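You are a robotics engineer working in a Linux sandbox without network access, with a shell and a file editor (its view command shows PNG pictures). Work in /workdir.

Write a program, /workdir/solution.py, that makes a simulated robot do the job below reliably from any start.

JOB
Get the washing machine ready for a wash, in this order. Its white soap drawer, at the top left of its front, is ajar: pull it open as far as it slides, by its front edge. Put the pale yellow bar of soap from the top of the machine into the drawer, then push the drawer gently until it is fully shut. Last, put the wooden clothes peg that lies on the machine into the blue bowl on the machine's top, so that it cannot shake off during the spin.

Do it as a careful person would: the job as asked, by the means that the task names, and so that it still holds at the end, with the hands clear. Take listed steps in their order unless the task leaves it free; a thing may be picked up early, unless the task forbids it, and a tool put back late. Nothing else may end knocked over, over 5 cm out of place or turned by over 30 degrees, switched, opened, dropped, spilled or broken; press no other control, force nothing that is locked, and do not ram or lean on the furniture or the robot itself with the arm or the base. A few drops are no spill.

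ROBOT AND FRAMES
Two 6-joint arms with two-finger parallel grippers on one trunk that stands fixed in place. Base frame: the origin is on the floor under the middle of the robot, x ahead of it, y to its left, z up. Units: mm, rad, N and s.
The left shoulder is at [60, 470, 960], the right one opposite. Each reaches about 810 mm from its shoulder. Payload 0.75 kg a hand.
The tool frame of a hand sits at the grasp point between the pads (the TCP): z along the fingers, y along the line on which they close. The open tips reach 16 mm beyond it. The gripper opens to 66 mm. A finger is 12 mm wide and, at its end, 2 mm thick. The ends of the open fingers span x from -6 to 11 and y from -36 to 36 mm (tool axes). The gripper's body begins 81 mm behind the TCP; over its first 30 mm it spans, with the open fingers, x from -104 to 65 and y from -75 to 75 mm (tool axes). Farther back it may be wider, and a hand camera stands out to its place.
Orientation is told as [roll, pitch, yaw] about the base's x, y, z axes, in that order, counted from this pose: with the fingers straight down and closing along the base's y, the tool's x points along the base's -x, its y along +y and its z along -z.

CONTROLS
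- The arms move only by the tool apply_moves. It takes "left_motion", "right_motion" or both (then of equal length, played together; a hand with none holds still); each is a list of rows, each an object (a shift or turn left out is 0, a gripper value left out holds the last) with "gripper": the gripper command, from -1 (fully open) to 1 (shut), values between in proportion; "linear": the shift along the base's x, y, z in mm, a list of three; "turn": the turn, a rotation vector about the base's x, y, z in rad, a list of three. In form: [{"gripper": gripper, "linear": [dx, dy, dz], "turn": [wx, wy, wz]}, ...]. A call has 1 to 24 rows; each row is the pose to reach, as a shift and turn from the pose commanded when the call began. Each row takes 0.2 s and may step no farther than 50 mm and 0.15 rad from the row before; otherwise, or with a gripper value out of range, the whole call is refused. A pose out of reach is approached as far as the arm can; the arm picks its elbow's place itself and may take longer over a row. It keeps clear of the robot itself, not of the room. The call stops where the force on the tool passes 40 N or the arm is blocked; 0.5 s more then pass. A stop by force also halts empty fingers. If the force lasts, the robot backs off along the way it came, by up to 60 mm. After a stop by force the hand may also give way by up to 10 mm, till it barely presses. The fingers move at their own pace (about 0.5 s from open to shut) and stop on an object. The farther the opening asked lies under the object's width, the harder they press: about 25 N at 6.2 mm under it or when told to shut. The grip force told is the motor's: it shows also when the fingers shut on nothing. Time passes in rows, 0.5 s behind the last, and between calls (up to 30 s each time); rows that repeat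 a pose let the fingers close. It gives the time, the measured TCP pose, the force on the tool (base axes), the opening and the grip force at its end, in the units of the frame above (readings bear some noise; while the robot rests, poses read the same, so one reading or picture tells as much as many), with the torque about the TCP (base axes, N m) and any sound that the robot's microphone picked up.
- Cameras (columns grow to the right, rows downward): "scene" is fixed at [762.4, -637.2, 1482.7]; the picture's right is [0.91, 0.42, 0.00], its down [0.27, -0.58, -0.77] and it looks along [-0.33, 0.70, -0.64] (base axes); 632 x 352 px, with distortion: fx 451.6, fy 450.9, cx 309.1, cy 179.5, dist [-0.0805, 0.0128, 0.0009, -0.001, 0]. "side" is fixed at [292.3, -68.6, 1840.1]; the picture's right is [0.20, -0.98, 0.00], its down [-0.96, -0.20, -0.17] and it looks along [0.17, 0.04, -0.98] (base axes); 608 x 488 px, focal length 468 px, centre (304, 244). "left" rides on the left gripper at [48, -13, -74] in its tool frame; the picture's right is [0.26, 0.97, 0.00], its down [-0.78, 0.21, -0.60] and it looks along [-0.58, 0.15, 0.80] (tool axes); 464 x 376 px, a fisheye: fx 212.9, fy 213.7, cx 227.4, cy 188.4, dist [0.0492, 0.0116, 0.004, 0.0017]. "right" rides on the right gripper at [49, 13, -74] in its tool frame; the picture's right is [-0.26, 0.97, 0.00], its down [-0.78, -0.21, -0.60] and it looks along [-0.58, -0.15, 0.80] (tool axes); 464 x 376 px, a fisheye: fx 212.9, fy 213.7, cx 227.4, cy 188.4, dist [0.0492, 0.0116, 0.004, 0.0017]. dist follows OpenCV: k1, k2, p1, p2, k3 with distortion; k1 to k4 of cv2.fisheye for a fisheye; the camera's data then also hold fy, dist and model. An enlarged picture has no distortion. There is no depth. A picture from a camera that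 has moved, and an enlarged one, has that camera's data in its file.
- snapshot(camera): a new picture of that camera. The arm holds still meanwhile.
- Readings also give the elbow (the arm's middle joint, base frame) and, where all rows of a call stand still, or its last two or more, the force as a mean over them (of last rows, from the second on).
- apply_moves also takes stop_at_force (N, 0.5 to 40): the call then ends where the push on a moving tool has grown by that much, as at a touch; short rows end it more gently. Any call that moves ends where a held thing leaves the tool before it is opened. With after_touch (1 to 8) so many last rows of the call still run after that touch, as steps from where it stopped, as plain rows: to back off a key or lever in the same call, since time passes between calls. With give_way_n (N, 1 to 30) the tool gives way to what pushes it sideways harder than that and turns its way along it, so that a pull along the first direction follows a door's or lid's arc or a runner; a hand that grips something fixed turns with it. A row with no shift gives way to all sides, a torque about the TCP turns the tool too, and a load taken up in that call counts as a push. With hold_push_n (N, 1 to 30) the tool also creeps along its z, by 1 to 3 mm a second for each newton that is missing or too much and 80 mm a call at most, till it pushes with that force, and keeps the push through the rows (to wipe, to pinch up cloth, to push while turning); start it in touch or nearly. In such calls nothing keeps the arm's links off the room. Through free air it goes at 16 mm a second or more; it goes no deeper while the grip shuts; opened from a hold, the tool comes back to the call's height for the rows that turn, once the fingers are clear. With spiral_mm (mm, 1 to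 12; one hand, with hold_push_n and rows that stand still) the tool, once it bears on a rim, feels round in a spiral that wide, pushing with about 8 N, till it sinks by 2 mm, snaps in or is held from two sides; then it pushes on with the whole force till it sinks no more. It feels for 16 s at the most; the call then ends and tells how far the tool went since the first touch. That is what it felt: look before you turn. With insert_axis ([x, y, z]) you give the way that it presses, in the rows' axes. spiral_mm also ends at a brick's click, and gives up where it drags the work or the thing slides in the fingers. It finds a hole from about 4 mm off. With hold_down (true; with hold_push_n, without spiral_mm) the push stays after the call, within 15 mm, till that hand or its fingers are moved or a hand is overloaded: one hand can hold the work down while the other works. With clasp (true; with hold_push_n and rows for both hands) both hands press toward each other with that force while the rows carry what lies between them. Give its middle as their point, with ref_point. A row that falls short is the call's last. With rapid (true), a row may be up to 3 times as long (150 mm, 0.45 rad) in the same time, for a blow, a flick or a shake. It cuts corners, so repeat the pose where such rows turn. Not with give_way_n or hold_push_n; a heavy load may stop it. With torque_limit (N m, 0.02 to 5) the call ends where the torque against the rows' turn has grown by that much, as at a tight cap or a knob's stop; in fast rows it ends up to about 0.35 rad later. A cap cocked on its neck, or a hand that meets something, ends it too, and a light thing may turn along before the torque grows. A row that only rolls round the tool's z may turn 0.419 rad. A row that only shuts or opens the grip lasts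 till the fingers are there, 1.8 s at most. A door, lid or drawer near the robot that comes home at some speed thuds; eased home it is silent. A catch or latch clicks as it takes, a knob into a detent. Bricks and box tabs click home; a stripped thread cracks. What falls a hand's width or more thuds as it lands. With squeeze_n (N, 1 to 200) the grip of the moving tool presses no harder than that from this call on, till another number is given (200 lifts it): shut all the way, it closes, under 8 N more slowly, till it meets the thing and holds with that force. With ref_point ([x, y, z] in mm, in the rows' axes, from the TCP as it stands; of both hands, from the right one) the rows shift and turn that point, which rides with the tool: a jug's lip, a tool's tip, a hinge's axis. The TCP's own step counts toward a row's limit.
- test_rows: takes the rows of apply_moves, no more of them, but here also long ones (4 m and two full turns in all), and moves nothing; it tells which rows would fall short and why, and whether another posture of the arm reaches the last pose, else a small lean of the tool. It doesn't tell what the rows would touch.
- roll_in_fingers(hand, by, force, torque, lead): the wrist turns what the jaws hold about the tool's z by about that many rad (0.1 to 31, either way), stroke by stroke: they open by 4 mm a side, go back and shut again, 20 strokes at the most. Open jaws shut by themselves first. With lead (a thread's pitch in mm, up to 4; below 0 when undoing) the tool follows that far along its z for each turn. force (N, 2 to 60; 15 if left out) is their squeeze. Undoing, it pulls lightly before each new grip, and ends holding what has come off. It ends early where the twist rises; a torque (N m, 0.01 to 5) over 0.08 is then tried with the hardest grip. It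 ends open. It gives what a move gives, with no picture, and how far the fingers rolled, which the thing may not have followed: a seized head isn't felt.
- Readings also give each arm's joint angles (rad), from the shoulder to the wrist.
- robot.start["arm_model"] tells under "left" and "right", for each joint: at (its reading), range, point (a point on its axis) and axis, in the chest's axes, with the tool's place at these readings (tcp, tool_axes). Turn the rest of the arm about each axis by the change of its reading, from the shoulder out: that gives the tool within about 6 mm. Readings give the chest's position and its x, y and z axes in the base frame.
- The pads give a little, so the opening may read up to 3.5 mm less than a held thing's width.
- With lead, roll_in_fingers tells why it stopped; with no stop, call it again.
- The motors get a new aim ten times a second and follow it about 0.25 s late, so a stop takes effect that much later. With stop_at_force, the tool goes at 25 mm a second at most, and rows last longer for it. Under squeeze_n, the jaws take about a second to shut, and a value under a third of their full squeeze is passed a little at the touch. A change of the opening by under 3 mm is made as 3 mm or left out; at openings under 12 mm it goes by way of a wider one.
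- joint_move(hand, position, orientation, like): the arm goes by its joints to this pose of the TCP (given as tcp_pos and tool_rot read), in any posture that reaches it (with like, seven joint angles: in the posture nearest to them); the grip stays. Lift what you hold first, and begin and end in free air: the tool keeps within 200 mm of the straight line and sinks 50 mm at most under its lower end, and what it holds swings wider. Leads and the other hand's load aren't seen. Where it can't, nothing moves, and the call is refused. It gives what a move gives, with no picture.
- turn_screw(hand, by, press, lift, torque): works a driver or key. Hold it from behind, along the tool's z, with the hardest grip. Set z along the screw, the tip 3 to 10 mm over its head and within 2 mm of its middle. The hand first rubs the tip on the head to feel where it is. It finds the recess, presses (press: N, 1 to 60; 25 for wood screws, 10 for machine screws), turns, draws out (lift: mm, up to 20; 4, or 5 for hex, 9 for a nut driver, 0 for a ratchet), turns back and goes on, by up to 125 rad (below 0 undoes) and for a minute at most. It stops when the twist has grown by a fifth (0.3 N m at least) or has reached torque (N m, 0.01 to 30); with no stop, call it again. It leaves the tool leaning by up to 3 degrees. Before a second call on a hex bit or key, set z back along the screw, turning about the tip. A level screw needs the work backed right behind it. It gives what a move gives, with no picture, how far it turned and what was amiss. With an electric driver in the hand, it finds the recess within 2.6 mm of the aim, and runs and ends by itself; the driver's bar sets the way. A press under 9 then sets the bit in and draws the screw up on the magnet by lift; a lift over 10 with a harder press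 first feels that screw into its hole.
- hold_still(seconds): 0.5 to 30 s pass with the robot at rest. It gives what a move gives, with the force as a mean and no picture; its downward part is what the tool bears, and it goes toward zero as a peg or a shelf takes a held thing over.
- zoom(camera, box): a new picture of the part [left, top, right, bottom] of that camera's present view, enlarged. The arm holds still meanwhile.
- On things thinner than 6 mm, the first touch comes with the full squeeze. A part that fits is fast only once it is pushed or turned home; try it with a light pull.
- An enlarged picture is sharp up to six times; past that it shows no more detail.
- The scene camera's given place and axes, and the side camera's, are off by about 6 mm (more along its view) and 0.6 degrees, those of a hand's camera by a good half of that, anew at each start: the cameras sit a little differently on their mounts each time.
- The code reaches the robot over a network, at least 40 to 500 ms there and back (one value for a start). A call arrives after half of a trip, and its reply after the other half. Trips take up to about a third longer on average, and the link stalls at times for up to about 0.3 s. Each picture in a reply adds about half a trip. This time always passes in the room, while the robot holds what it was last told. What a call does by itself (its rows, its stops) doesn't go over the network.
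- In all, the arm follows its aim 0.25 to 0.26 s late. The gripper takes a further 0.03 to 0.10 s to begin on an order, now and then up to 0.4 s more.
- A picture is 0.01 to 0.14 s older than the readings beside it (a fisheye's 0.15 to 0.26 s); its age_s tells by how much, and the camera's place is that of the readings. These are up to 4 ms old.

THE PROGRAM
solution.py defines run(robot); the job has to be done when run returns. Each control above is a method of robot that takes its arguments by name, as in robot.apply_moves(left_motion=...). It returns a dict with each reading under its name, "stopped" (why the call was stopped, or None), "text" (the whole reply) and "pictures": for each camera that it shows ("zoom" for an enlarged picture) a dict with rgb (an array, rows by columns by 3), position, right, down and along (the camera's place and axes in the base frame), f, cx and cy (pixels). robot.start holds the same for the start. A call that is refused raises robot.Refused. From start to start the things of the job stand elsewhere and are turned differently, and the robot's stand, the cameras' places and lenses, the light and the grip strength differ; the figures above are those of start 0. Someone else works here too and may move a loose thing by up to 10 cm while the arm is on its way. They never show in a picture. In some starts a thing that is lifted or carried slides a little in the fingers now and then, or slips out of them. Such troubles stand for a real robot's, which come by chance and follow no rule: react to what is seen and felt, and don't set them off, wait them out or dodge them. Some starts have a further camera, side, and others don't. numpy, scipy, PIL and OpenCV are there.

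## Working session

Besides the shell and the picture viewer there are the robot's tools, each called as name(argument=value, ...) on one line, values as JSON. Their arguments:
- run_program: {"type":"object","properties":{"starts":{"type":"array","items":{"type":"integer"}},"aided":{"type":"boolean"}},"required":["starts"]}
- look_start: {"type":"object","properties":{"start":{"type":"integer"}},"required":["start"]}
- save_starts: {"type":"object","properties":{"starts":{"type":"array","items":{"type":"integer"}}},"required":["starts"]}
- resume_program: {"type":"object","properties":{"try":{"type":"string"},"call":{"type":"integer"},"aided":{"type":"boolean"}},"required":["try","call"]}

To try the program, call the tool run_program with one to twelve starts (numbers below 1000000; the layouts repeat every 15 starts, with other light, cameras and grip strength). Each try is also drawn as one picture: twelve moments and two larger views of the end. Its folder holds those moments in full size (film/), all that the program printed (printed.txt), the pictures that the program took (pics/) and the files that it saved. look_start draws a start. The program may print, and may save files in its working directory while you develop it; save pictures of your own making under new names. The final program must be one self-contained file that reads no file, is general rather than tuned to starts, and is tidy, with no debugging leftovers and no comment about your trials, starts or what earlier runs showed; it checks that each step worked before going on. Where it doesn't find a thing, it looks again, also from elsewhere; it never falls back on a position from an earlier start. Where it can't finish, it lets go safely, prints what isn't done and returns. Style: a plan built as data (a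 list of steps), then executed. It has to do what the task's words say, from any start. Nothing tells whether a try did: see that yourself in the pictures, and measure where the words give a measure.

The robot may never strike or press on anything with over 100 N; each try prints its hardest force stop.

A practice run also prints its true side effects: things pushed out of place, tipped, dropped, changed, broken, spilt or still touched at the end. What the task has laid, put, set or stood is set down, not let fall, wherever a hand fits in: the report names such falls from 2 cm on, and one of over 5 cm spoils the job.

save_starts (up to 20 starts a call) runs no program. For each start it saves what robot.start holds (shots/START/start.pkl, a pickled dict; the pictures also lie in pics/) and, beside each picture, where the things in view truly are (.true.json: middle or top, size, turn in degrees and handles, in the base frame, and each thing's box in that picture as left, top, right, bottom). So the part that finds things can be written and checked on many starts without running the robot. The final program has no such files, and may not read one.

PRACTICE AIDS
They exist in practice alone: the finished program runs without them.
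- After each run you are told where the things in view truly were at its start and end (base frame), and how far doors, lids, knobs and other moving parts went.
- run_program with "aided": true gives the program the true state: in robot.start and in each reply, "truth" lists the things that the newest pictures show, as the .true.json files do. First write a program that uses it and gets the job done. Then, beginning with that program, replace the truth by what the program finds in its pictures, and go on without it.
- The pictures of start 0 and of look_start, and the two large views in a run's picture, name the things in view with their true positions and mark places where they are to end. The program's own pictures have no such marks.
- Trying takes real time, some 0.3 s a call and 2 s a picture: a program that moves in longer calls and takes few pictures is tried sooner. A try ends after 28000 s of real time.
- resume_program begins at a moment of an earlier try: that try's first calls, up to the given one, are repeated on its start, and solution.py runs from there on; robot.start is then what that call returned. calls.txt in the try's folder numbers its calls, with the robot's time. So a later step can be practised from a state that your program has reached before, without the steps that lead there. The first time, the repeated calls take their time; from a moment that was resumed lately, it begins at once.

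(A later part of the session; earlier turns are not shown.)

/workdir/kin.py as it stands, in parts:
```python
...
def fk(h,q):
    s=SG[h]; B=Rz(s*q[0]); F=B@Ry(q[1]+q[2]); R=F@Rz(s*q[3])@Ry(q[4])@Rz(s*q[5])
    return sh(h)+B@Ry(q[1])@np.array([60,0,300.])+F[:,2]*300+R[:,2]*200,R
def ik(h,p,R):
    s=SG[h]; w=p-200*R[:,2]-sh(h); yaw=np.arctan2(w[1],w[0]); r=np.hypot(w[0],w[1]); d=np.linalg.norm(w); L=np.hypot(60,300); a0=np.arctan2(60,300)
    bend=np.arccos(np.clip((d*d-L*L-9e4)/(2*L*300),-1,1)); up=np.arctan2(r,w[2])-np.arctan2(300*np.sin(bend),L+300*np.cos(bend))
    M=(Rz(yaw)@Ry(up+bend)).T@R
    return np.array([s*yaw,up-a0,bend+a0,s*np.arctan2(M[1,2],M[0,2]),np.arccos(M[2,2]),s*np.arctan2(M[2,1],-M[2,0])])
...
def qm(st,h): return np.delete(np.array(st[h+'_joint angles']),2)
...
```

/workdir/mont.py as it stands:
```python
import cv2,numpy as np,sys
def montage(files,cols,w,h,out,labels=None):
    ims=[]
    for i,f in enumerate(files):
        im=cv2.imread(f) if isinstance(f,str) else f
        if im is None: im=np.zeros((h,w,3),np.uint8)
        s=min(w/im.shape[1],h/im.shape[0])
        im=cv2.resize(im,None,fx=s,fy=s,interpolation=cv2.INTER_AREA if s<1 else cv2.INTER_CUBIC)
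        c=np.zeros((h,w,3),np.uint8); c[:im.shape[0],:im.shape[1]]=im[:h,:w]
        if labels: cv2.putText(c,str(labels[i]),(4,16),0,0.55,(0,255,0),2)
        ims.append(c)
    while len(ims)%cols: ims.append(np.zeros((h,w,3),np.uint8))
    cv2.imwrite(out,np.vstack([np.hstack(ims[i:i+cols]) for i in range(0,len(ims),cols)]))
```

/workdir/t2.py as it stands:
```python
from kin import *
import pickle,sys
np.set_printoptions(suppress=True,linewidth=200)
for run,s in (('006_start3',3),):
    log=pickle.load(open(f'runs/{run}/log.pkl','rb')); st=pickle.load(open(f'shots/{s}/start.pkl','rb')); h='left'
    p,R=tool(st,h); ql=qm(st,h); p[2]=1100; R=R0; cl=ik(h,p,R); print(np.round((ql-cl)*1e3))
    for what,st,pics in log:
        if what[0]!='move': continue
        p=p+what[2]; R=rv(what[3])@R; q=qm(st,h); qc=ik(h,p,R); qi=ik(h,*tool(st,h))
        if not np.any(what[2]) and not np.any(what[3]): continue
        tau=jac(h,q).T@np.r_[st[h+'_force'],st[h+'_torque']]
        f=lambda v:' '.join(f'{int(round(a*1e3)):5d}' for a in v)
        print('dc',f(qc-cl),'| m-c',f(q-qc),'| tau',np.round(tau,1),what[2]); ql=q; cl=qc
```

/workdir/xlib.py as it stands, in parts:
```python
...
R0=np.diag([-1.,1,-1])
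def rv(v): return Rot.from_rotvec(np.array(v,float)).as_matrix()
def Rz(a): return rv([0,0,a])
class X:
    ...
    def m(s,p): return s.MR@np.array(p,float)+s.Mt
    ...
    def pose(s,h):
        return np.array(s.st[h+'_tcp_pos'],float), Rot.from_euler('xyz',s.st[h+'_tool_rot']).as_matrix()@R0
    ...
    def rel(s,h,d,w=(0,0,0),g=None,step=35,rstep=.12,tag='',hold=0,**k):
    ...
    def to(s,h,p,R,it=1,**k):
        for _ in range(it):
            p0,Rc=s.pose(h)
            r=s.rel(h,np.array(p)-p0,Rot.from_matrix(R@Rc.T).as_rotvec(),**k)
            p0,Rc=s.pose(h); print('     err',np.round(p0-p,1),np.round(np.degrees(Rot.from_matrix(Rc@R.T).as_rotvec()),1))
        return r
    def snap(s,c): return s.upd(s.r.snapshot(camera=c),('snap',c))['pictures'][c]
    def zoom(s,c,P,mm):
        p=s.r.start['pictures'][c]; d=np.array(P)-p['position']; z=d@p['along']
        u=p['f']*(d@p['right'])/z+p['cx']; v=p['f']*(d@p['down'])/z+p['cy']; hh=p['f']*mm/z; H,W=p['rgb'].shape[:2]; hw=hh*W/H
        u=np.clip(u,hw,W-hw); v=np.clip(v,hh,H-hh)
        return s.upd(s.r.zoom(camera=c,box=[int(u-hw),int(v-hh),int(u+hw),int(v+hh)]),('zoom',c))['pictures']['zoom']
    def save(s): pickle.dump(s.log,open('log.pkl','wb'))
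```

```bash
cd /workdir; sed -i 's/p\[2\]=1100; R=R0; //' t2.py; python3 t2.py
```

```text
[ 0.  3. -4. -1.  1. -2.]
dc  -210   472  -304    -2  -169  -210 | m-c    -1   -21    35     1   -10    -1 | tau [-0.   2.3  5.9  0.1  4.5  0. ] [ 150.  -40. -130.]
dc     0    28  -250     0   223    -1 | m-c    -3   -26    47     1   -22    -3 | tau [-0.4  3.1  6.3 -0.1  4.9 -0. ] [ 0.  0. 60.]
dc     0   -28   250     0  -223     1 | m-c    -1     9     9     1    -1    -1 | tau [-1.1 -1.9 -4.9 -0.4 -3.6 -0.1] [  0.   0. -60.]
dc     0    28  -250     0   223    -1 | m-c     2   -24    52     1   -27     1 | tau [-0.5  2.9  5.9 -0.1  4.5 -0. ] [ 0.  0. 60.]
dc     0   -28   250     0  -223     1 | m-c     1     9    28     1   -13     2 | tau [ 0.3 -1.5 -5.6  0.2 -4.3  0. ] [  0.   0. -60.]
dc     0    28  -250     0   223    -1 | m-c     1    -9    15     1    -8    -1 | tau [0.3 3.5 6.7 0.1 5.2 0.1] [ 0.  0. 60.]
dc     0   -28   250     0  -223     1 | m-c    -1    23    19     1   -10    -1 | tau [-0.3 -1.2 -6.4 -0.1 -5.3 -0. ] [  0.   0. -60.]
dc     0     1   -68     0    67     0 | m-c    -1    19    31     1   -17    -1 | tau [-0.2  3.9  2.7 -0.1  0.2 -0. ] [ 0.  0. 20.]
dc     0    -1    68     0   -67     0 | m-c    -1    19     2     1    -1    -1 | tau [ 0.1 -1.6 -5.   0.1 -3.7  0. ] [  0.   0. -20.]
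dc    13  -413   659     0  -246    14 | m-c    -2    24    -6     1     1    -1 | tau [-0.7 -0.1 -4.7 -0.3 -3.1 -0.1] [-80.  80.   0.]
dc   -13   413  -659     0   246   -14 | m-c    -3   -23    37     1   -17    -3 | tau [0.6 2.7 6.1 0.3 4.2 0. ] [ 80. -80.   0.]
dc    13  -413   659     0  -246    14 | m-c    -5    19     2     1    -1    -6 | tau [-0.1 -0.4 -5.1 -0.1 -3.2 -0. ] [-80.  80.   0.]
dc   -13   413  -659     0   246   -14 | m-c     1   -21    35     1   -17    -1 | tau [0.4 2.4 6.2 0.2 4.3 0.1] [ 80. -80.   0.]
dc   210    88  -157     2    69   210 | m-c    -7   -34    56    -1   -25    -9 | tau [ 0.3  2.9  6.6  0.1  4.9 -0. ] [-80. -80.   0.]
dc  -210   -88   157    -2   -69  -210 | m-c     6    37    -5     1    -3     6 | tau [-0.5 -2.  -6.5 -0.1 -5.   0. ] [80. 80.  0.]
dc    90   441  -769  -292   633   -43 | m-c   -11   -28    44    40   -46    10 | tau [-1.6 -0.9  0.4 -0.5  1.5 -0. ] [0. 0. 0.]
dc   -90  -441   769   292  -633    43 | m-c    -6    -2    61    19   -55    -5 | tau [ 0.5 -1.8 -6.6  0.1 -5.1 -0. ] [0. 0. 0.]
dc     0     0   -16     0    16     0 | m-c    -8    -6    84    27   -68    -6 | tau [ 0.3  3.8  2.3 -0.  -0.1  0. ] [0. 0. 5.]
dc     0     0   -17     0    17     0 | m-c   -10    -8    80    27   -64    -6 | tau [-0.4  3.8  2.6 -0.3  0.2  0. ] [0. 0. 5.]
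dc     0     0   -17     0    17     0 | m-c   -10    -9    83    27   -67    -6 | tau [0.4 3.6 2.3 0.1 0.1 0. ] [0. 0. 5.]
dc     0     1   -18     0    17     0 | m-c   -10    -9    82    27   -66    -6 | tau [0.7 4.  2.8 0.2 0.3 0. ] [0. 0. 5.]
dc     0    -1    18     0   -17     0 | m-c   -10   -10    67    27   -58    -6 | tau [ 0.  -1.6 -6.  -0.  -4.7  0. ] [ 0.  0. -5.]
dc     0     0    17     0   -17     0 | m-c   -10    -9    73    27   -62    -6 | tau [ 0.3 -1.5 -6.2  0.1 -4.8  0. ] [ 0.  0. -5.]
dc     0     0    17     0   -17     0 | m-c   -10    -9    65    27   -59    -6 | tau [ 0.1 -1.8 -6.  -0.  -4.5  0. ] [ 0.  0. -5.]
dc     0     0    16     0   -16     0 | m-c   -10   -10    73    27   -64   -13 | tau [-0.2 -1.2 -5.9 -0.1 -4.6  0. ] [ 0.  0. -5.]
```

```bash
cd /workdir; cat >> xlib.py <<'E'
def servo(x,h,p,R,tol=1.5,n=5,cap=12,**k):
    show=x.show; x.show=lambda *a,**k:None
    for i in range(n):
        p0,Rc=x.pose(h); d=np.array(p)-p0; w=Rot.from_matrix(R@Rc.T).as_rotvec()
        if i and np.linalg.norm(d)<tol and np.linalg.norm(w)<.02: break
        r=x.rel(h,d,w,**k)
        if r['stopped']: break
    x.show=show; p0,Rc=x.pose(h); x.show(h,f'servo {i} err {np.round(p0-p,1)}')
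E
cat > body.py <<'E'
def run(robot):
    x=X(robot); h='left'
    def show(h,tag=''):
        st=x.st; p=x.MR.T@(np.array(st[h+'_tcp_pos'])-x.Mt); d=x.th['washing machine soap drawer']['now']
        snd=[l for l in st['text'].split('\n') if 'sound' in l.lower() or 'heard' in l.lower()]
        print(x.n,tag,'t',st['t'],'pm',np.round(p,1),'Fm',np.round(x.MR.T@st[h+'_force']),'o',st[h+'_opening'],'gf',st[h+'_grasp_force'],'d',d,st['stopped'] or '',snd or '')
    x.show=show
    np.set_printoptions(suppress=True,linewidth=200)
    try:
        side=.2 if abs(x.a)>.1 else 0
        D=lambda lean,side=side,yaw=-90: x.MR@rv([0,-np.radians(lean),0])@rv([-side,0,0])@Rz(np.radians(yaw))@R0
        G=lambda w:1-w/33
        R=D(14); op=44
        def at(tip,R,op): return x.m(tip)-R@np.array([0,op/2+1,16])
        x.rel('right',[0,-200,30])
        servo(x,h,at([-12.5,-68,880],R,op),R,g=G(op)); x.snap(h)
        for z in (850,832,820,811,803): servo(x,h,at([-12.5,-68,z],R,op),R,step=5,n=3)
        x.snap(h); x.zoom('scene',x.m([-30,-100,830]),120)
        R=D(0); servo(x,h,x.m([-45,-68,818]),R,step=4,rstep=.04,n=2)
        x.rel(h,[0,0,0],g=1,hold=3,tag='close'); x.snap(h)
        for i in range(7): x.rel(h,x.MR@[-20,0,0],step=8,tag='pull')
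        for i in range(8):
            r=x.rel(h,x.MR@[-4,0,0],step=2,tag='pull')
            if r['stopped']: break
        x.snap(h); print(x.st['text'])
        x.rel(h,x.MR@[5,0,0],step=4,tag='relax')
        x.rel(h,[0,0,0],g=G(44),hold=2,tag='open')
        x.rel(h,[0,0,70],step=12,tag='up')
        for p,R in (([-100,-68,900],D(0)),([-100,-68,980],D(0)),([-100,-68,850],D(0)),([-150,-100,920],D(10,0,-10)),([-100,-68,1050],D(0))):
            servo(x,h,x.m(p),R,n=2,g=-1); x.snap(h)
        servo(x,h,np.array([250,400,1100]),Rz(0)@R0,n=1)
        x.zoom('scene',x.m([-100,-100,790]),130); x.zoom('side',x.m([-100,-100,790]),140)
    finally: x.save()
E
cat xlib.py body.py > solution.py
```

```text
(no output)
```

run_program(starts=[3,14], aided=true)

```text
start 3: the program ran to its end; ended at 65 s after 61 calls; force stops 1, the hardest at 40 N; side effects: none; picture: runs/007_start3/film.png
truly, at the start (base frame, mm): washing machine soap drawer middle [507.0, 56.0, 770.0], slid to 40.0 (shut 0.0, open 200.0); home-made soap bar middle [579.0, 87.0, 867.0], turned 23.0 degrees; clothes peg middle [508.0, -80.0, 855.0], turned -6.0 degrees; bowl middle [617.0, -312.0, 877.0], turned -174.0 degrees; washing machine program dial middle [456.0, -125.0, 776.0], turned to -0.0 degrees (shut 0.0, open 315.0)
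truly, at the end (base frame, mm): washing machine soap drawer middle [348.0, 56.0, 770.0], slid to 199.1 (shut 0.0, open 200.0); home-made soap bar middle [579.0, 87.0, 867.0], turned 23.0 degrees; clothes peg middle [508.0, -80.0, 855.0], turned -6.0 degrees; bowl middle [617.0, -312.0, 877.0], turned -174.0 degrees; washing machine program dial middle [456.0, -125.0, 776.0], turned to -0.0 degrees (shut 0.0, open 315.0)
truly, parts that move: washing machine soap drawer slides from 0 (shut) to 200 (open) mm: 40 at the start, 40 to 200 on the way, 199.1 at the end; washing machine program dial turns from 0 (shut) to 315 (open) degrees: -0 at the start, -0 to -0 on the way, -0 at the end; washing machine door turns from 0 (shut) to 130 (open) degrees: 0 at the start, 0 to 0 on the way, 0 at the end
rvo 1 err [-1.8  0.7 -2. ] t 24.1 pm [-46.8 -67.3 816. ] Fm [-7.  7.  4.] o 44.1 gf 0.5 d 47.2  
23 close t 25.7 pm [-46.4 -67.  816.1] Fm [-8.  9.  2.] o 23.2 gf 32.7 d 56.8  
25 pull t 27.0 pm [-60.2 -67.  815.9] Fm [ 15. -12.   5.] o 23.2 gf 32.7 d 70.6  
26 pull t 28.2 pm [-78.7 -67.6 816.1] Fm [ 14. -10.   7.] o 23.2 gf 33.1 d 89.1  
27 pull t 29.4 pm [-97.5 -67.8 815.9] Fm [ 13. -10.   6.] o 23.2 gf 32.9 d 107.9  
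28 pull t 30.6 pm [-118.   -67.8  815.9] Fm [ 13. -11.   4.] o 23.2 gf 32.5 d 128.2  
29 pull t 31.8 pm [-137.6  -67.9  816. ] Fm [ 12. -10.   4.] o 23.2 gf 32.9 d 147.7  
30 pull t 33.0 pm [-158.8  -68.   816. ] Fm [ 11. -10.   4.] o 23.2 gf 32.8 d 168.8  
31 pull t 34.2 pm [-179.6  -68.   815.9] Fm [ 10. -11.   3.] o 23.2 gf 33.0 d 189.4  
32 pull t 35.2 pm [-184.4  -68.1  815.6] Fm [ 10. -12.   1.] o 23.2 gf 32.3 d 194.0  
33 pull t 36.2 pm [-186.8  -68.3  815.8] Fm [10. -9.  4.] o 23.2 gf 32.5 d 196.6  
34 pull t 37.2 pm [-190.3  -68.4  815.8] Fm [12. -9.  3.] o 23.2 gf 32.5 d 200.0  
35 pull t 38.2 pm [-190.4  -68.4  815.8] Fm [ 14. -13.   2.] o 23.0 gf 32.5 d 200.0  
36 pull t 39.2 pm [-190.6  -68.5  815.9] Fm [ 19. -16.   0.] o 23.0 gf 32.1 d 200.0  
37 pull t 40.2 pm [-191.   -68.5  815.9] Fm [ 24. -20.   1.] o 23.0 gf 32.0 d 200.0  
38 pull t 41.2 pm [-191.1  -68.6  815.9] Fm [ 28. -22.   0.] o 23.0 gf 32.2 d 200.0  
39 pull t 42.4 pm [-190.9  -68.3  815.9] Fm [-2.  5.  0.] o 22.8 gf 32.9 d 200.0 stopped in row 2 (left hand): the force on the tool passed its limit at 40 N (the readings are from after the stop); the commanded pose is now the measured one 
taken
41 relax t 43.6 pm [-189.9  -68.1  815.8] Fm [-10.  13.   1.] o 22.8 gf 31.6 d 199.2  
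42 open t 45.0 pm [-187.5  -67.6  816.2] Fm [-4.  6.  1.] o 43.9 gf 0.1 d 199.1  
43 up t 46.8 pm [-187.9  -64.9  872.9] Fm [-1.  0. -9.] o 43.9 gf 0.1 d 199.1  
45 servo 1 err [ 2.  -2.5  3.6] t 48.9 pm [-98.  -70.5 903.6] Fm [-1.  2.  3.] o 65.7 gf 0.1 d 199.1  
48 servo 1 err [ 1.   0.  -0.5] t 51.1 pm [-99.  -68.  979.5] Fm [ 1.  0. -7.] o 65.7 gf 0.0 d 199.1  
51 servo 1 err [-1.7  4.  -5.6] t 53.5 pm [-101.7  -64.   844.4] Fm [-10.  14.   1.] o 65.7 gf 0.0 d 199.1  
54 servo 1 err [-0.6 -4.6  2.9] t 57.5 pm [-150.6 -104.6  922.9] Fm [  8. -17.   0.] o 65.7 gf 0.0 d 199.1  
57 servo 1 err [ 3.8 -2.5 -9.7] t 61.4 pm [ -96.2  -70.5 1040.3] Fm [ 15. -17.   8.] o 65.7 gf 0.0 d 199.1  
59 servo 0 err [-1.1 -3.1 13.7] t 65.0 pm [-217.1  229.4 1113.7] Fm [ 9. -6.  6.] o 65.7 gf 0.0 d 199.1

start 14: the program ran to its end; ended at 74 s after 58 calls; force stops 0; side effects: none; picture: runs/007_start14/film.png
truly, at the start (base frame, mm): washing machine soap drawer middle [461.0, 115.0, 770.0], slid to 40.0 (shut 0.0, open 200.0); home-made soap bar middle [544.0, 276.0, 867.0], turned -143.0 degrees; clothes peg middle [518.0, 132.0, 855.0], turned -150.0 degrees; bowl middle [670.0, 62.0, 877.0], turned -146.0 degrees; washing machine program dial middle [552.0, -49.0, 776.0], turned to -0.0 degrees (shut 0.0, open 315.0)
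truly, at the end (base frame, mm): washing machine soap drawer middle [348.0, 2.0, 770.0], slid to 200.0 (shut 0.0, open 200.0); home-made soap bar middle [544.0, 276.0, 867.0], turned -143.0 degrees; clothes peg middle [518.0, 132.0, 855.0], turned -150.0 degrees; bowl middle [670.0, 62.0, 877.0], turned -146.0 degrees
truly, parts that move: washing machine soap drawer slides from 0 (shut) to 200 (open) mm: 40 at the start, 40 to 200 on the way, 200 at the end; washing machine program dial turns from 0 (shut) to 315 (open) degrees: -0 at the start, -0 to -0 on the way, -0 at the end; washing machine power button slides from 0 (shut) to 2 (open) mm: -0 at the start, -0 to -0 on the way, -0 at the end; iron heat dial turns from 0 (shut) to 270 (open) degrees: 0 at the start, 0 to 0 on the way, 0 at the end; washing machine door turns from 0 (shut) to 130 (open) degrees: 0 at the start, 0 to 0 on the way, 0 at the end
 t 17.3 pm [-37.9 -64.  821. ] Fm [-2. -0.  6.] o 44.0 gf 0.3 d 40.0  
15 servo 2 err [-0.1 -1.3 -0.7] t 19.6 pm [-39.6 -65.7 812. ] Fm [-2. -5.  4.] o 44.0 gf 0.1 d 40.0  
19 servo 1 err [ -6.6   0.2 -11. ] t 24.5 pm [-49.5 -63.2 807. ] Fm [ -8. -16.  -8.] o 43.3 gf 0.1 d 47.7  
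20 close t 26.3 pm [-42.7 -63.7 807.4] Fm [ -3. -14.  -5.] o 23.0 gf 32.9 d 50.6  
22 pull t 28.2 pm [-52.1 -63.2 807.6] Fm [ 4. -2. -8.] o 23.0 gf 32.8 d 59.4  
23 pull t 29.6 pm [-70.  -63.4 807.5] Fm [  7.  14. -11.] o 23.0 gf 33.1 d 77.2  
24 pull t 31.0 pm [-89.5 -63.1 807.4] Fm [  8.  14. -12.] o 23.0 gf 32.4 d 96.4  
25 pull t 32.5 pm [-109.6  -62.9  807.3] Fm [  9.  14. -10.] o 23.0 gf 32.9 d 116.0  
26 pull t 33.9 pm [-128.9  -63.   807.1] Fm [10. 15. -8.] o 23.0 gf 33.7 d 135.2  
27 pull t 35.2 pm [-148.2  -63.   807.3] Fm [12. 19. -8.] o 23.0 gf 33.2 d 154.2  
28 pull t 36.6 pm [-170.1  -62.9  807.1] Fm [12. 22. -7.] o 23.0 gf 33.0 d 176.3  
29 pull t 37.8 pm [-173.9  -63.1  806.8] Fm [12. 20. -6.] o 23.0 gf 32.7 d 179.7  
30 pull t 39.1 pm [-176.9  -62.7  807. ] Fm [13. 19. -7.] o 23.0 gf 32.9 d 182.8  
31 pull t 40.2 pm [-181.1  -62.8  806.8] Fm [12. 20. -4.] o 23.0 gf 33.1 d 186.7  
32 pull t 41.4 pm [-184.1  -63.   806.6] Fm [12. 21. -5.] o 23.0 gf 33.2 d 190.1  
33 pull t 42.7 pm [-189.2  -62.9  806.6] Fm [13. 24. -4.] o 23.0 gf 33.1 d 195.1  
34 pull t 43.9 pm [-192.   -62.8  806.8] Fm [13. 21. -7.] o 23.0 gf 32.8 d 197.8  
35 pull t 45.1 pm [-194.2  -63.   806.7] Fm [16. 26. -2.] o 23.0 gf 33.2 d 200.0  
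36 pull t 46.3 pm [-194.3  -63.2  806.7] Fm [19. 28. -2.] o 23.1 gf 32.6 d 200.0  
taken
38 relax t 48.1 pm [-194.3  -63.2  806.7] Fm [ 5.  7. -1.] o 23.1 gf 33.0 d 200.0  
39 open t 49.7 pm [-200.8  -65.   807.6] Fm [ 4.  7. -7.] o 44.1 gf 0.0 d 200.0  
40 up t 51.7 pm [-202.6  -66.1  872.7] Fm [ 2.  4. -9.] o 44.1 gf 0.0 d 200.0  
42 servo 1 err [-0.4  0.1  2.1] t 54.2 pm [-100.2  -67.6  902.1] Fm [ -5. -21.  -0.] o 65.9 gf 0.1 d 200.0  
45 servo 1 err [1.4 0.3 3.1] t 57.1 pm [-98.8 -68.8 983.1] Fm [-2. -9. -1.] o 65.9 gf 0.0 d 200.0  
48 servo 1 err [-2.2  4.3 -5.8] t 60.1 pm [-98.5 -63.4 844.2] Fm [ 4. 17.  1.] o 65.9 gf 0.0 d 200.0  
51 servo 1 err [ -1.4  -2.2 -14.4] t 65.0 pm [-152.5 -100.6  905.6] Fm [-10. -27.   2.] o 65.9 gf 0.0 d 200.0  
54 servo 1 err [ 1.7 -0.2  6.9] t 69.6 pm [ -98.9  -69.3 1056.9] Fm [ -6. -24.   9.] o 65.9 gf 0.0 d 200.0  
56 servo 0 err [ 3.7  0.  17.8] t 73.1 pm [  96.3  235.7 1117.8] Fm [  4. -11.   9.] o 65.9 gf 0.1 d 200.0
```

```bash
cd /workdir; head -9 runs/007_start3/printed.txt; head -8 runs/007_start14/printed.txt; python3 -c "
from mont import *
import glob
f=sorted(glob.glob('runs/007_start3/pics/0*.png'))[4:]+sorted(glob.glob('runs/007_start14/pics/0*zoom.png'))
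montage(f,4,490,400,'view/a.png',[a[-14:] for a in f])
"
```

```text
1  t 1.8 pm [-199.2 -485.4 1120.9] Fm [9. 8. 8.] o 65.9 gf 0.0 d 40.0  
6 servo 4 err [-1.5  0.1 -2.2] t 8.5 pm [-40.2 -67.9 887.8] Fm [-1.  2. -2.] o 44.1 gf 0.0 d 40.0  
10 servo 2 err [-1.2  1.7 -3. ] t 12.4 pm [-39.9 -66.3 857. ] Fm [-12.  14.   1.] o 44.1 gf 0.1 d 40.0  
12 servo 2 err [-0.  -0.2 -0.3] t 14.8 pm [-38.7 -68.2 841.7] Fm [ 2. -3.  5.] o 44.1 gf 0.0 d 40.0  
15 servo 2 err [ 1.7 -0.6 -1.1] t 17.8 pm [-37.  -68.6 828.9] Fm [ 4. -4.  4.] o 44.1 gf 0.0 d 40.0  
17 servo 2 err [-0.1 -0.2 -0.9] t 19.8 pm [-38.8 -68.2 820.1] Fm [ 2. -3.  7.] o 44.1 gf 0.1 d 40.0  
18 servo 1 err [-1.   0.6  0.2] t 20.8 pm [-39.7 -67.4 813.2] Fm [ 3. -2.  6.] o 44.1 gf 0.0 d 40.0  
22 servo 1 err [-1.8  0.7 -2. ] t 24.1 pm [-46.8 -67.3 816. ] Fm [-7.  7.  4.] o 44.1 gf 0.5 d 47.2  
23 close t 25.7 pm [-46.4 -67.  816.1] Fm [-8.  9.  2.] o 23.2 gf 32.7 d 56.8  
1  t 1.9 pm [-347.1 -253.  1121.7] Fm [14.  0.  6.] o 65.9 gf 0.0 d 40.0  
5 servo 4 err [-0.2 -0.7 -0.7] t 7.3 pm [-39.3 -65.2 889. ] Fm [ 2. 12. -2.] o 44.0 gf 0.0 d 40.0  
9 servo 2 err [-1.4  3.1 -4.9] t 12.0 pm [-37.4 -61.7 854.8] Fm [ 5. 18.  0.] o 44.0 gf 0.1 d 40.0  
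11 servo 2 err [-0.2 -1.1  0.2] t 14.6 pm [-39.5 -65.5 841.9] Fm [-1. -5.  5.] o 44.0 gf 0.1 d 40.0  
12 servo 1 err [ 0.2  0.8 -0.5] t 16.0 pm [-37.9 -64.4 829.2] Fm [-1. -5.  6.] o 44.0 gf 0.0 d 40.0  
13 servo 1 err [-0.1  1.1  0.3] t 17.3 pm [-37.9 -64.  821. ] Fm [-2. -0.  6.] o 44.0 gf 0.3 d 40.0  
15 servo 2 err [-0.1 -1.3 -0.7] t 19.6 pm [-39.6 -65.7 812. ] Fm [-2. -5.  4.] o 44.0 gf 0.1 d 40.0  
19 servo 1 err [ -6.6   0.2 -11. ] t 24.5 pm [-49.5 -63.2 807. ] Fm [ -8. -16.  -8.] o 43.3 gf 0.1 d 47.7  
```

View /workdir/view/a.png

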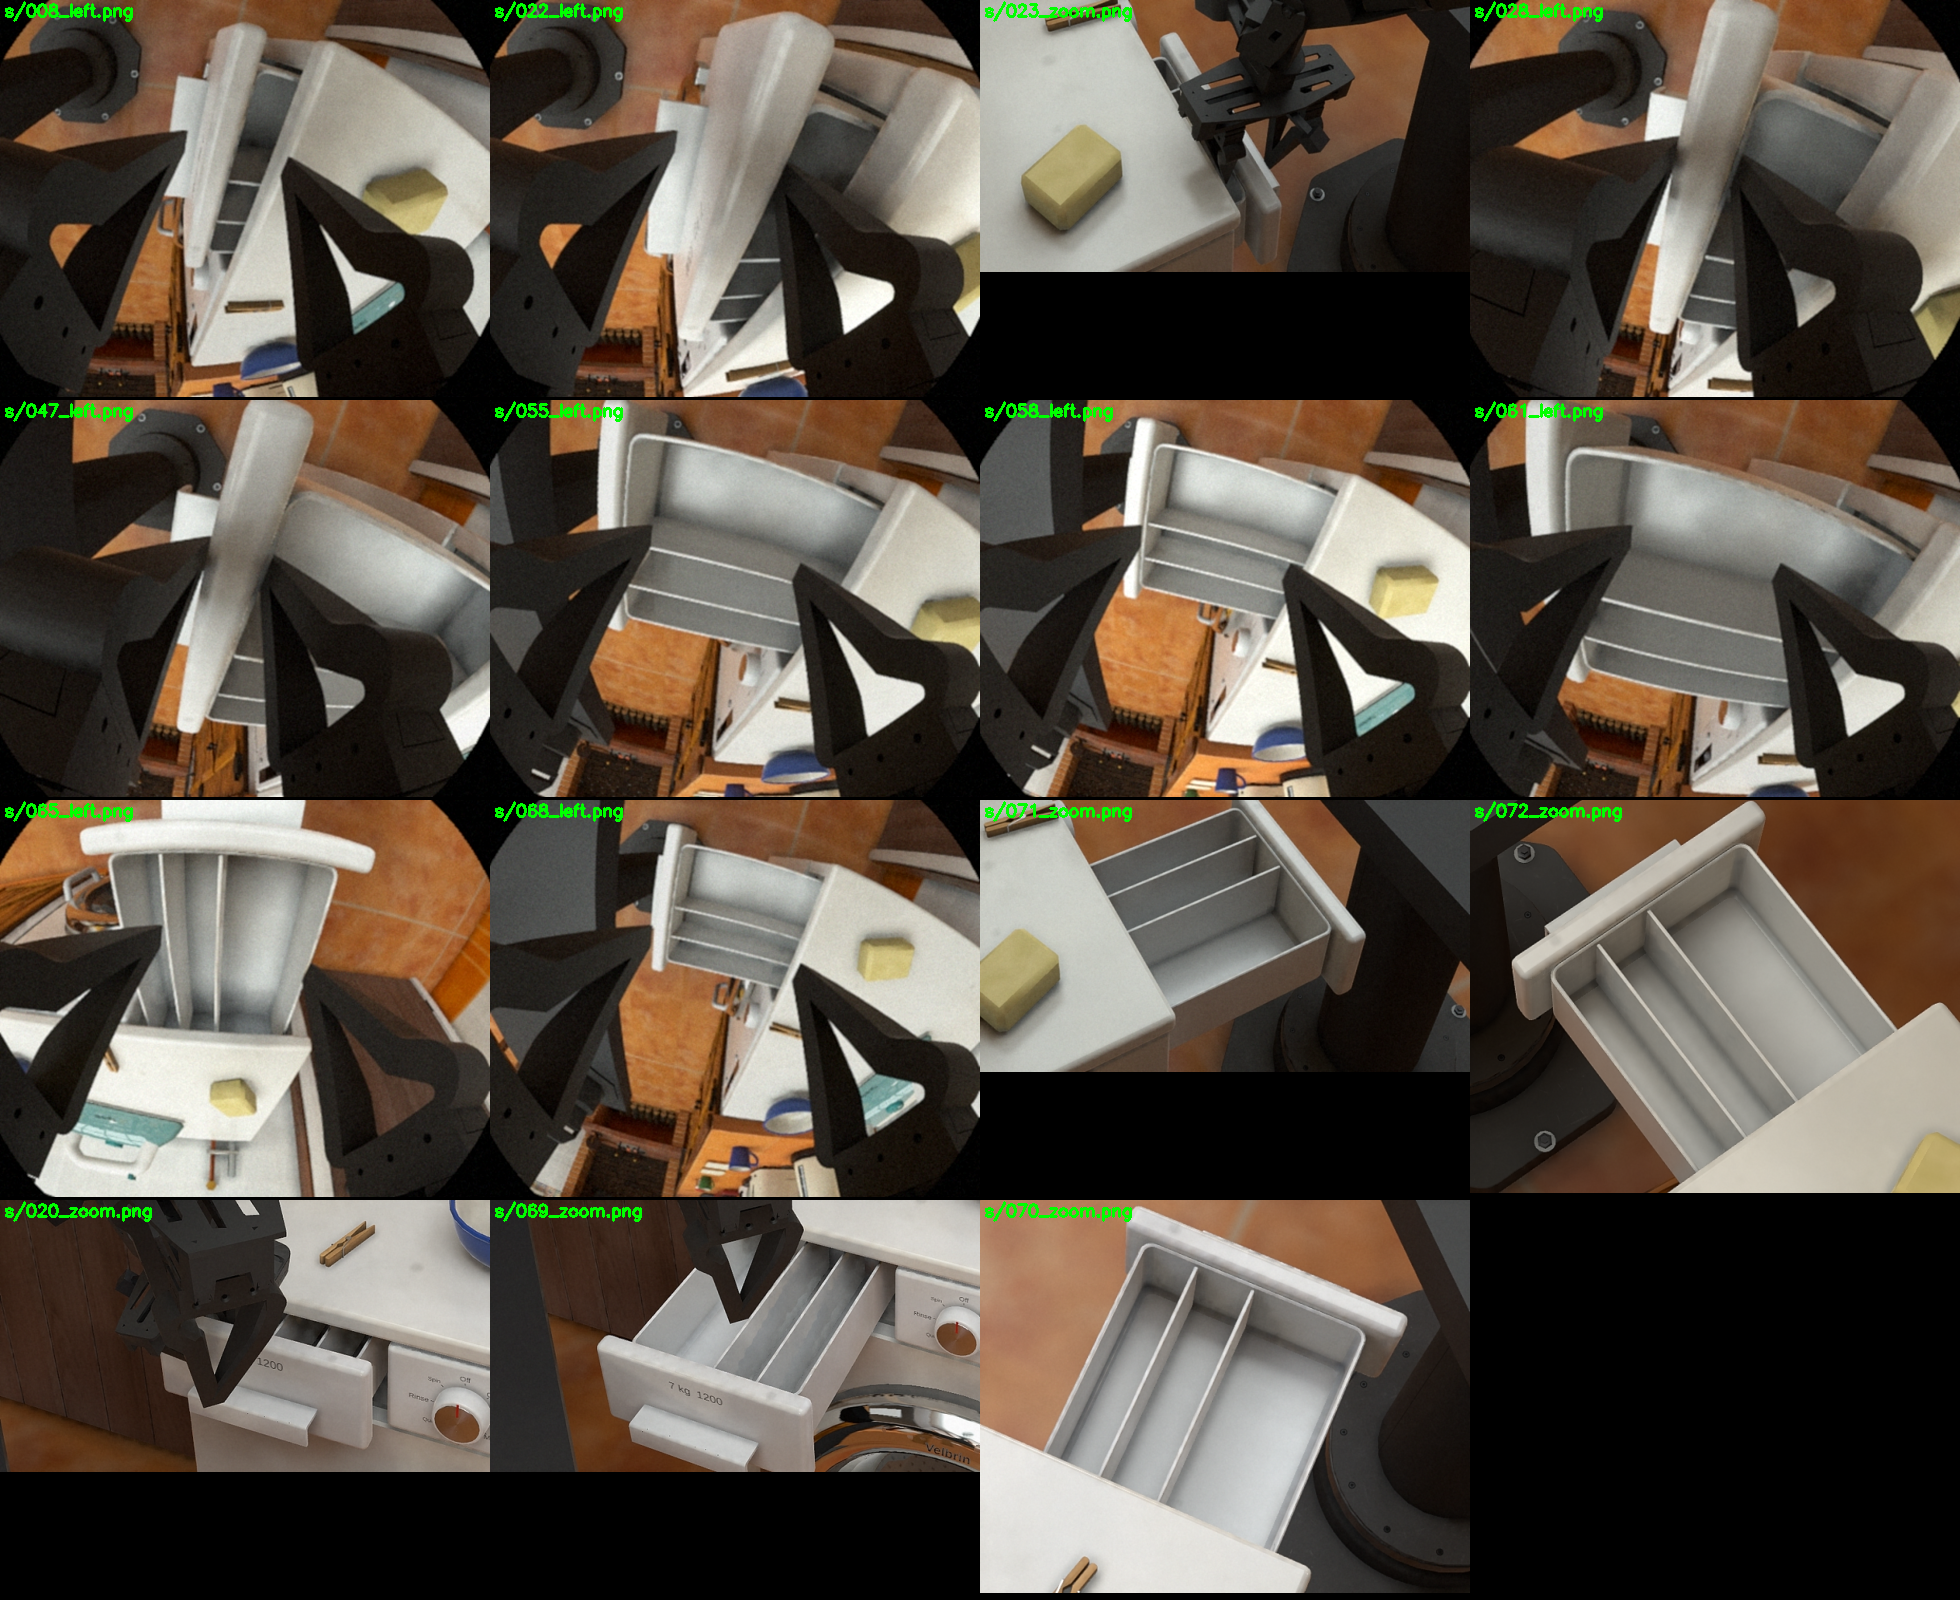

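```bash
cd /workdir
cat > body.py <<'E'
def run(robot):
    x=X(robot); h='left'; x.show=lambda *a,**k:None
    np.set_printoptions(suppress=True,linewidth=200)
    f=lambda v:' '.join(f'{int(round(a*1e3)):4d}' for a in v)
    try:
        for P,R in (([400,100,980],Rz(-1.2)@R0),([600,60,940],rv([-.35,-.45,0])@Rz(-.6)@R0)):
            x.to(h,np.array(P,float),R,it=1)
            r=x.rel(h,[0,0,30],step=3,stop_at_force=.5); print(r['stopped'])
            if not r['stopped']: r=x.rel(h,[0,0,-30],step=3,stop_at_force=.5); print(r['stopped'])
            c=ik(h,*x.pose(h)); print('q',np.round(c,2),x.st['left_joint angles'])
            x.rel(h,[0,0,0]); print('rest',f(ik(h,*x.pose(h))-c))
            for j,seq in ((1,[1]*6+[-1]*9+[1]*8),(2,[1]*5+[-1]*7+[1]*6),(4,[1]*3+[-1]*4+[1]*3),(0,[1]*3+[-1]*4+[1]*3),(3,[1]*4+[-1]*6+[1]*5)):
                out=[];ta=[]
                for sgn in seq:
                    p0,Ra=fk(h,c); c=c+np.eye(6)[j]*sgn*.01; p1,Rb=fk(h,c)
                    x.rel(h,p1-p0,Rot.from_matrix(Rb@Ra.T).as_rotvec()); e=qm(x.st,h)-c; out.append(e)
                out=np.array(out); print('joint',j,'\n  ',f(np.array(seq)*.01))
                for k in (0,1,2,3,4):
                    if k==j or np.ptp(out[:,k])>.005: print(f'e{k}',f(out[:,k]))
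    finally: x.save()
E
cat xlib.py kin.py body.py > solution.py
```

```text
(no output)
```

run_program(starts=[3])

```text
start 3: the program ran to its end; ended at 131 s after 158 calls; force stops 0; side effects: none; picture: runs/008_start3/film.png
truly, at the start (base frame, mm): washing machine soap drawer middle [507.0, 56.0, 770.0], slid to 40.0 (shut 0.0, open 200.0); home-made soap bar middle [579.0, 87.0, 867.0], turned 23.0 degrees; clothes peg middle [508.0, -80.0, 855.0], turned -6.0 degrees; bowl middle [617.0, -312.0, 877.0], turned -174.0 degrees; washing machine program dial middle [456.0, -125.0, 776.0], turned to -0.0 degrees (shut 0.0, open 315.0)
truly, at the end (base frame, mm): washing machine soap drawer middle [507.0, 56.0, 770.0], slid to 40.0 (shut 0.0, open 200.0); home-made soap bar middle [662.0, 99.0, 867.0], turned 22.0 degrees; clothes peg middle [508.0, -80.0, 855.0], turned -6.0 degrees; bowl middle [617.0, -312.0, 877.0], turned -174.0 degrees; washing machine program dial middle [456.0, -125.0, 776.0], turned to -0.0 degrees (shut 0.0, open 315.0); iron middle [790.0, -150.0, 926.0], turned -90.0 degrees; iron heat dial middle [790.0, -165.0, 929.0], turned to 0.0 degrees (shut 0.0, open 270.0)
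truly, parts that move: washing machine soap drawer slides from 0 (shut) to 200 (open) mm: 40 at the start, 40 to 40 on the way, 40 at the end; washing machine program dial turns from 0 (shut) to 315 (open) degrees: -0 at the start, -0 to -0 on the way, -0 at the end; iron heat dial turns from 0 (shut) to 270 (open) degrees: 0 at the start, 0 to 0 on the way, 0 at the end
3   -5   -4    4    5    3    6    0   -2   -1
e2    9    9    9   11   11   13   16   16   14   14
e4   -6   -6   -6   -6   -2    1   -4   -4   -4   -4
joint 3 
     10   10   10   10  -10  -10  -10  -10  -10  -10   10   10   10   10   10
e2   14   14    9    9    9    7    7    7    9    9    9    9    9    9    7
e3   -3   -6   -1   -4    6    4    4    5    8    2   -3   -6   -3   -6   -6
     err [-3.8 -2.4 -2.8] [ 0.5  0.2 -0.3]
stopped in row 2 (left hand): the force on the tool changed by as much as was asked; the commanded pose now lies on the row's line, as far along as the tool got
q [0.65 0.88 0.68 0.   1.01 0.05] [0.654, 0.885, 0.0, 0.675, 0.003, 1.018, 0.049]
rest    0    3  -10    0    8    0
joint 1 
     10   10   10   10   10   10  -10  -10  -10  -10  -10  -10  -10  -10  -10   10   10   10   10   10   10   10   10
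e1    0   -3   -1   -7  -12   -8    2   12   22   30   39   49   45   48   54   44   32   22   12    4   -2   -9  -14
e2  -27  -29  -30  -29  -15  -11  -11  -25  -20  -11  -29  -32  -34  -34  -39  -37  -37  -41  -37  -30  -25  -15  -13
e3    0   -5   -5   -5   -5   -5   -2   -3   -3   -2   -8   -5  -10  -10  -10  -10  -10  -10   -8   -5   -7   -8   -8
e4   22   18   20   17   10   12   13   18   17   10   29   27   24   24   29   22   27   29   24   20   20   12    8
joint 2 
     10   10   10   10   10  -10  -10  -10  -10  -10  -10  -10   10   10   10   10   10   10
e1   -8   -7   -7   -5   -5   -5   -7   -7   -7   -1    4    5    5    9    9   11   11   11
e2  -18   -5  -11    0   -5    5    3    0   -2  -22  -29  -31  -39  -35  -44  -31  -22  -18
e3   -8  -10   -8   -8   -5   -5   -5   -3   -3   -3   -2   -7   -2   -2   -2   -2   -2   -3
e4   12    1    5    1    6    6   10   12   10   22   20   20   29   20   25   18   12   10
joint 4 
     10   10   10  -10  -10  -10  -10   10   10   10
e2  -20   -9  -14  -23  -14  -20  -21  -16   -9  -20
e4   21    7   13   21   17   25   20    8    3   16
joint 0 
     10   10   10  -10  -10  -10  -10   10   10   10
e0   -5   -7   -8    0    0    5    3   -6   -7   -5
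e2  -27  -32  -34  -30  -18  -18  -18  -18  -20  -20
e4   19   25   28   21   16   18   16   14   14   14
joint 3 
     10   10   10   10  -10  -10  -10  -10  -10  -10   10   10   10   10   10
e2  -18  -18  -18  -18  -18  -16  -16  -16   -9   -4  -11  -13  -14  -14  -14
e3  -10  -13  -14  -15   -4   -4    1    0   -7   -4   -9  -12  -13   -9  -11
e4   11   16   18   14   14   14   14   16   12    4   12   14   14   14   12
```

```bash
cd /workdir; cat runs/008*/printed.txt
```

```text
     err [-5.   1.   2.2] [0.1 1.3 0.1]
stopped in row 2 (left hand): the force on the tool changed by as much as was asked; the commanded pose now lies on the row's line, as far along as the tool got
q [ 0.83  0.53  1.07  0.02  1.56 -0.37] [0.826, 0.529, 0.0, 1.065, 0.016, 1.562, -0.375]
rest    0    1   -1   -1    2    0
joint 1 
     10   10   10   10   10   10  -10  -10  -10  -10  -10  -10  -10  -10  -10   10   10   10   10   10   10   10   10
e1   -6  -16  -16  -13  -20  -16   -4    6   16   24   34   34   38   41   41   27   17    7   -3  -11  -14  -15  -20
e2    4    7    7    5    9    9    9    7    5    5   -2   -3   -9  -12  -14   -7   -5   -5   -3   -3   -3    0   11
e4   -3   -5   -3    4   -5   -3    0    4    2    2    7    9    9   13   11    4    4    4    2    0    0   -1   -5
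joint 2 
     10   10   10   10   10  -10  -10  -10  -10  -10  -10  -10   10   10   10   10   10   10
e1  -16  -16  -16  -16  -15  -11  -11  -11  -11  -10  -10  -10  -10  -10  -10  -10  -10   -8
e2    9    8    7    7    3    9    9   10   11    7   10   13    3   -2    4    3    0    2
e4   -5   -5   -5   -5   -7    2    2    2    2    2    0    2   -3    0   -1   -3   -1   -1
joint 4 
     10   10   10  -10  -10  -10  -10   10   10   10
e2    2    4    4    4    4    4    6   11   11   11
e4   -3   -4    0    3    3    6    3   -3   -8   -6
joint 0 
     10   10   10  -10  -10  -10  -10   10   10   10
e0   -3   -5   -4    4    5    3    6    0   -2   -1
e2    9    9    9   11   11   13   16   16   14   14
e4   -6   -6   -6   -6   -2    1   -4   -4   -4   -4
joint 3 
     10   10   10   10  -10  -10  -10  -10  -10  -10   10   10   10   10   10
e2   14   14    9    9    9    7    7    7    9    9    9    9    9    9    7
e3   -3   -6   -1   -4    6    4    4    5    8    2   -3   -6   -3   -6   -6
     err [-3.8 -2.4 -2.8] [ 0.5  0.2 -0.3]
stopped in row 2 (left hand): the force on the tool changed by as much as was asked; the commanded pose now lies on the row's line, as far along as the tool got
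q [0.65 0.88 0.68 0.   1.01 0.05] [0.654, 0.885, 0.0, 0.675, 0.003, 1.018, 0.049]
rest    0    3  -10    0    8    0
joint 1 
     10   10   10   10   10   10  -10  -10  -10  -10  -10  -10  -10  -10  -10   10   10   10   10   10   10   10   10
e1    0   -3   -1   -7  -12   -8    2   12   22   30   39   49   45   48   54   44   32   22   12    4   -2   -9  -14
e2  -27  -29  -30  -29  -15  -11  -11  -25  -20  -11  -29  -32  -34  -34  -39  -37  -37  -41  -37  -30  -25  -15  -13
e3    0   -5   -5   -5   -5   -5   -2   -3   -3   -2   -8   -5  -10  -10  -10  -10  -10  -10   -8   -5   -7   -8   -8
e4   22   18   20   17   10   12   13   18   17   10   29   27   24   24   29   22   27   29   24   20   20   12    8
joint 2 
     10   10   10   10   10  -10  -10  -10  -10  -10  -10  -10   10   10   10   10   10   10
e1   -8   -7   -7   -5   -5   -5   -7   -7   -7   -1    4    5    5    9    9   11   11   11
e2  -18   -5  -11    0   -5    5    3    0   -2  -22  -29  -31  -39  -35  -44  -31  -22  -18
e3   -8  -10   -8   -8   -5   -5   -5   -3   -3   -3   -2   -7   -2   -2   -2   -2   -2   -3
e4   12    1    5    1    6    6   10   12   10   22   20   20   29   20   25   18   12   10
joint 4 
     10   10   10  -10  -10  -10  -10   10   10   10
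e2  -20   -9  -14  -23  -14  -20  -21  -16   -9  -20
e4   21    7   13   21   17   25   20    8    3   16
joint 0 
     10   10   10  -10  -10  -10  -10   10   10   10
e0   -5   -7   -8    0    0    5    3   -6   -7   -5
e2  -27  -32  -34  -30  -18  -18  -18  -18  -20  -20
e4   19   25   28   21   16   18   16   14   14   14
joint 3 
     10   10   10   10  -10  -10  -10  -10  -10  -10   10   10   10   10   10
e2  -18  -18  -18  -18  -18  -16  -16  -16   -9   -4  -11  -13  -14  -14  -14
e3  -10  -13  -14  -15   -4   -4    1    0   -7   -4   -9  -12  -13   -9  -11
e4   11   16   18   14   14   14   14   16   12    4   12   14   14   14   12
```

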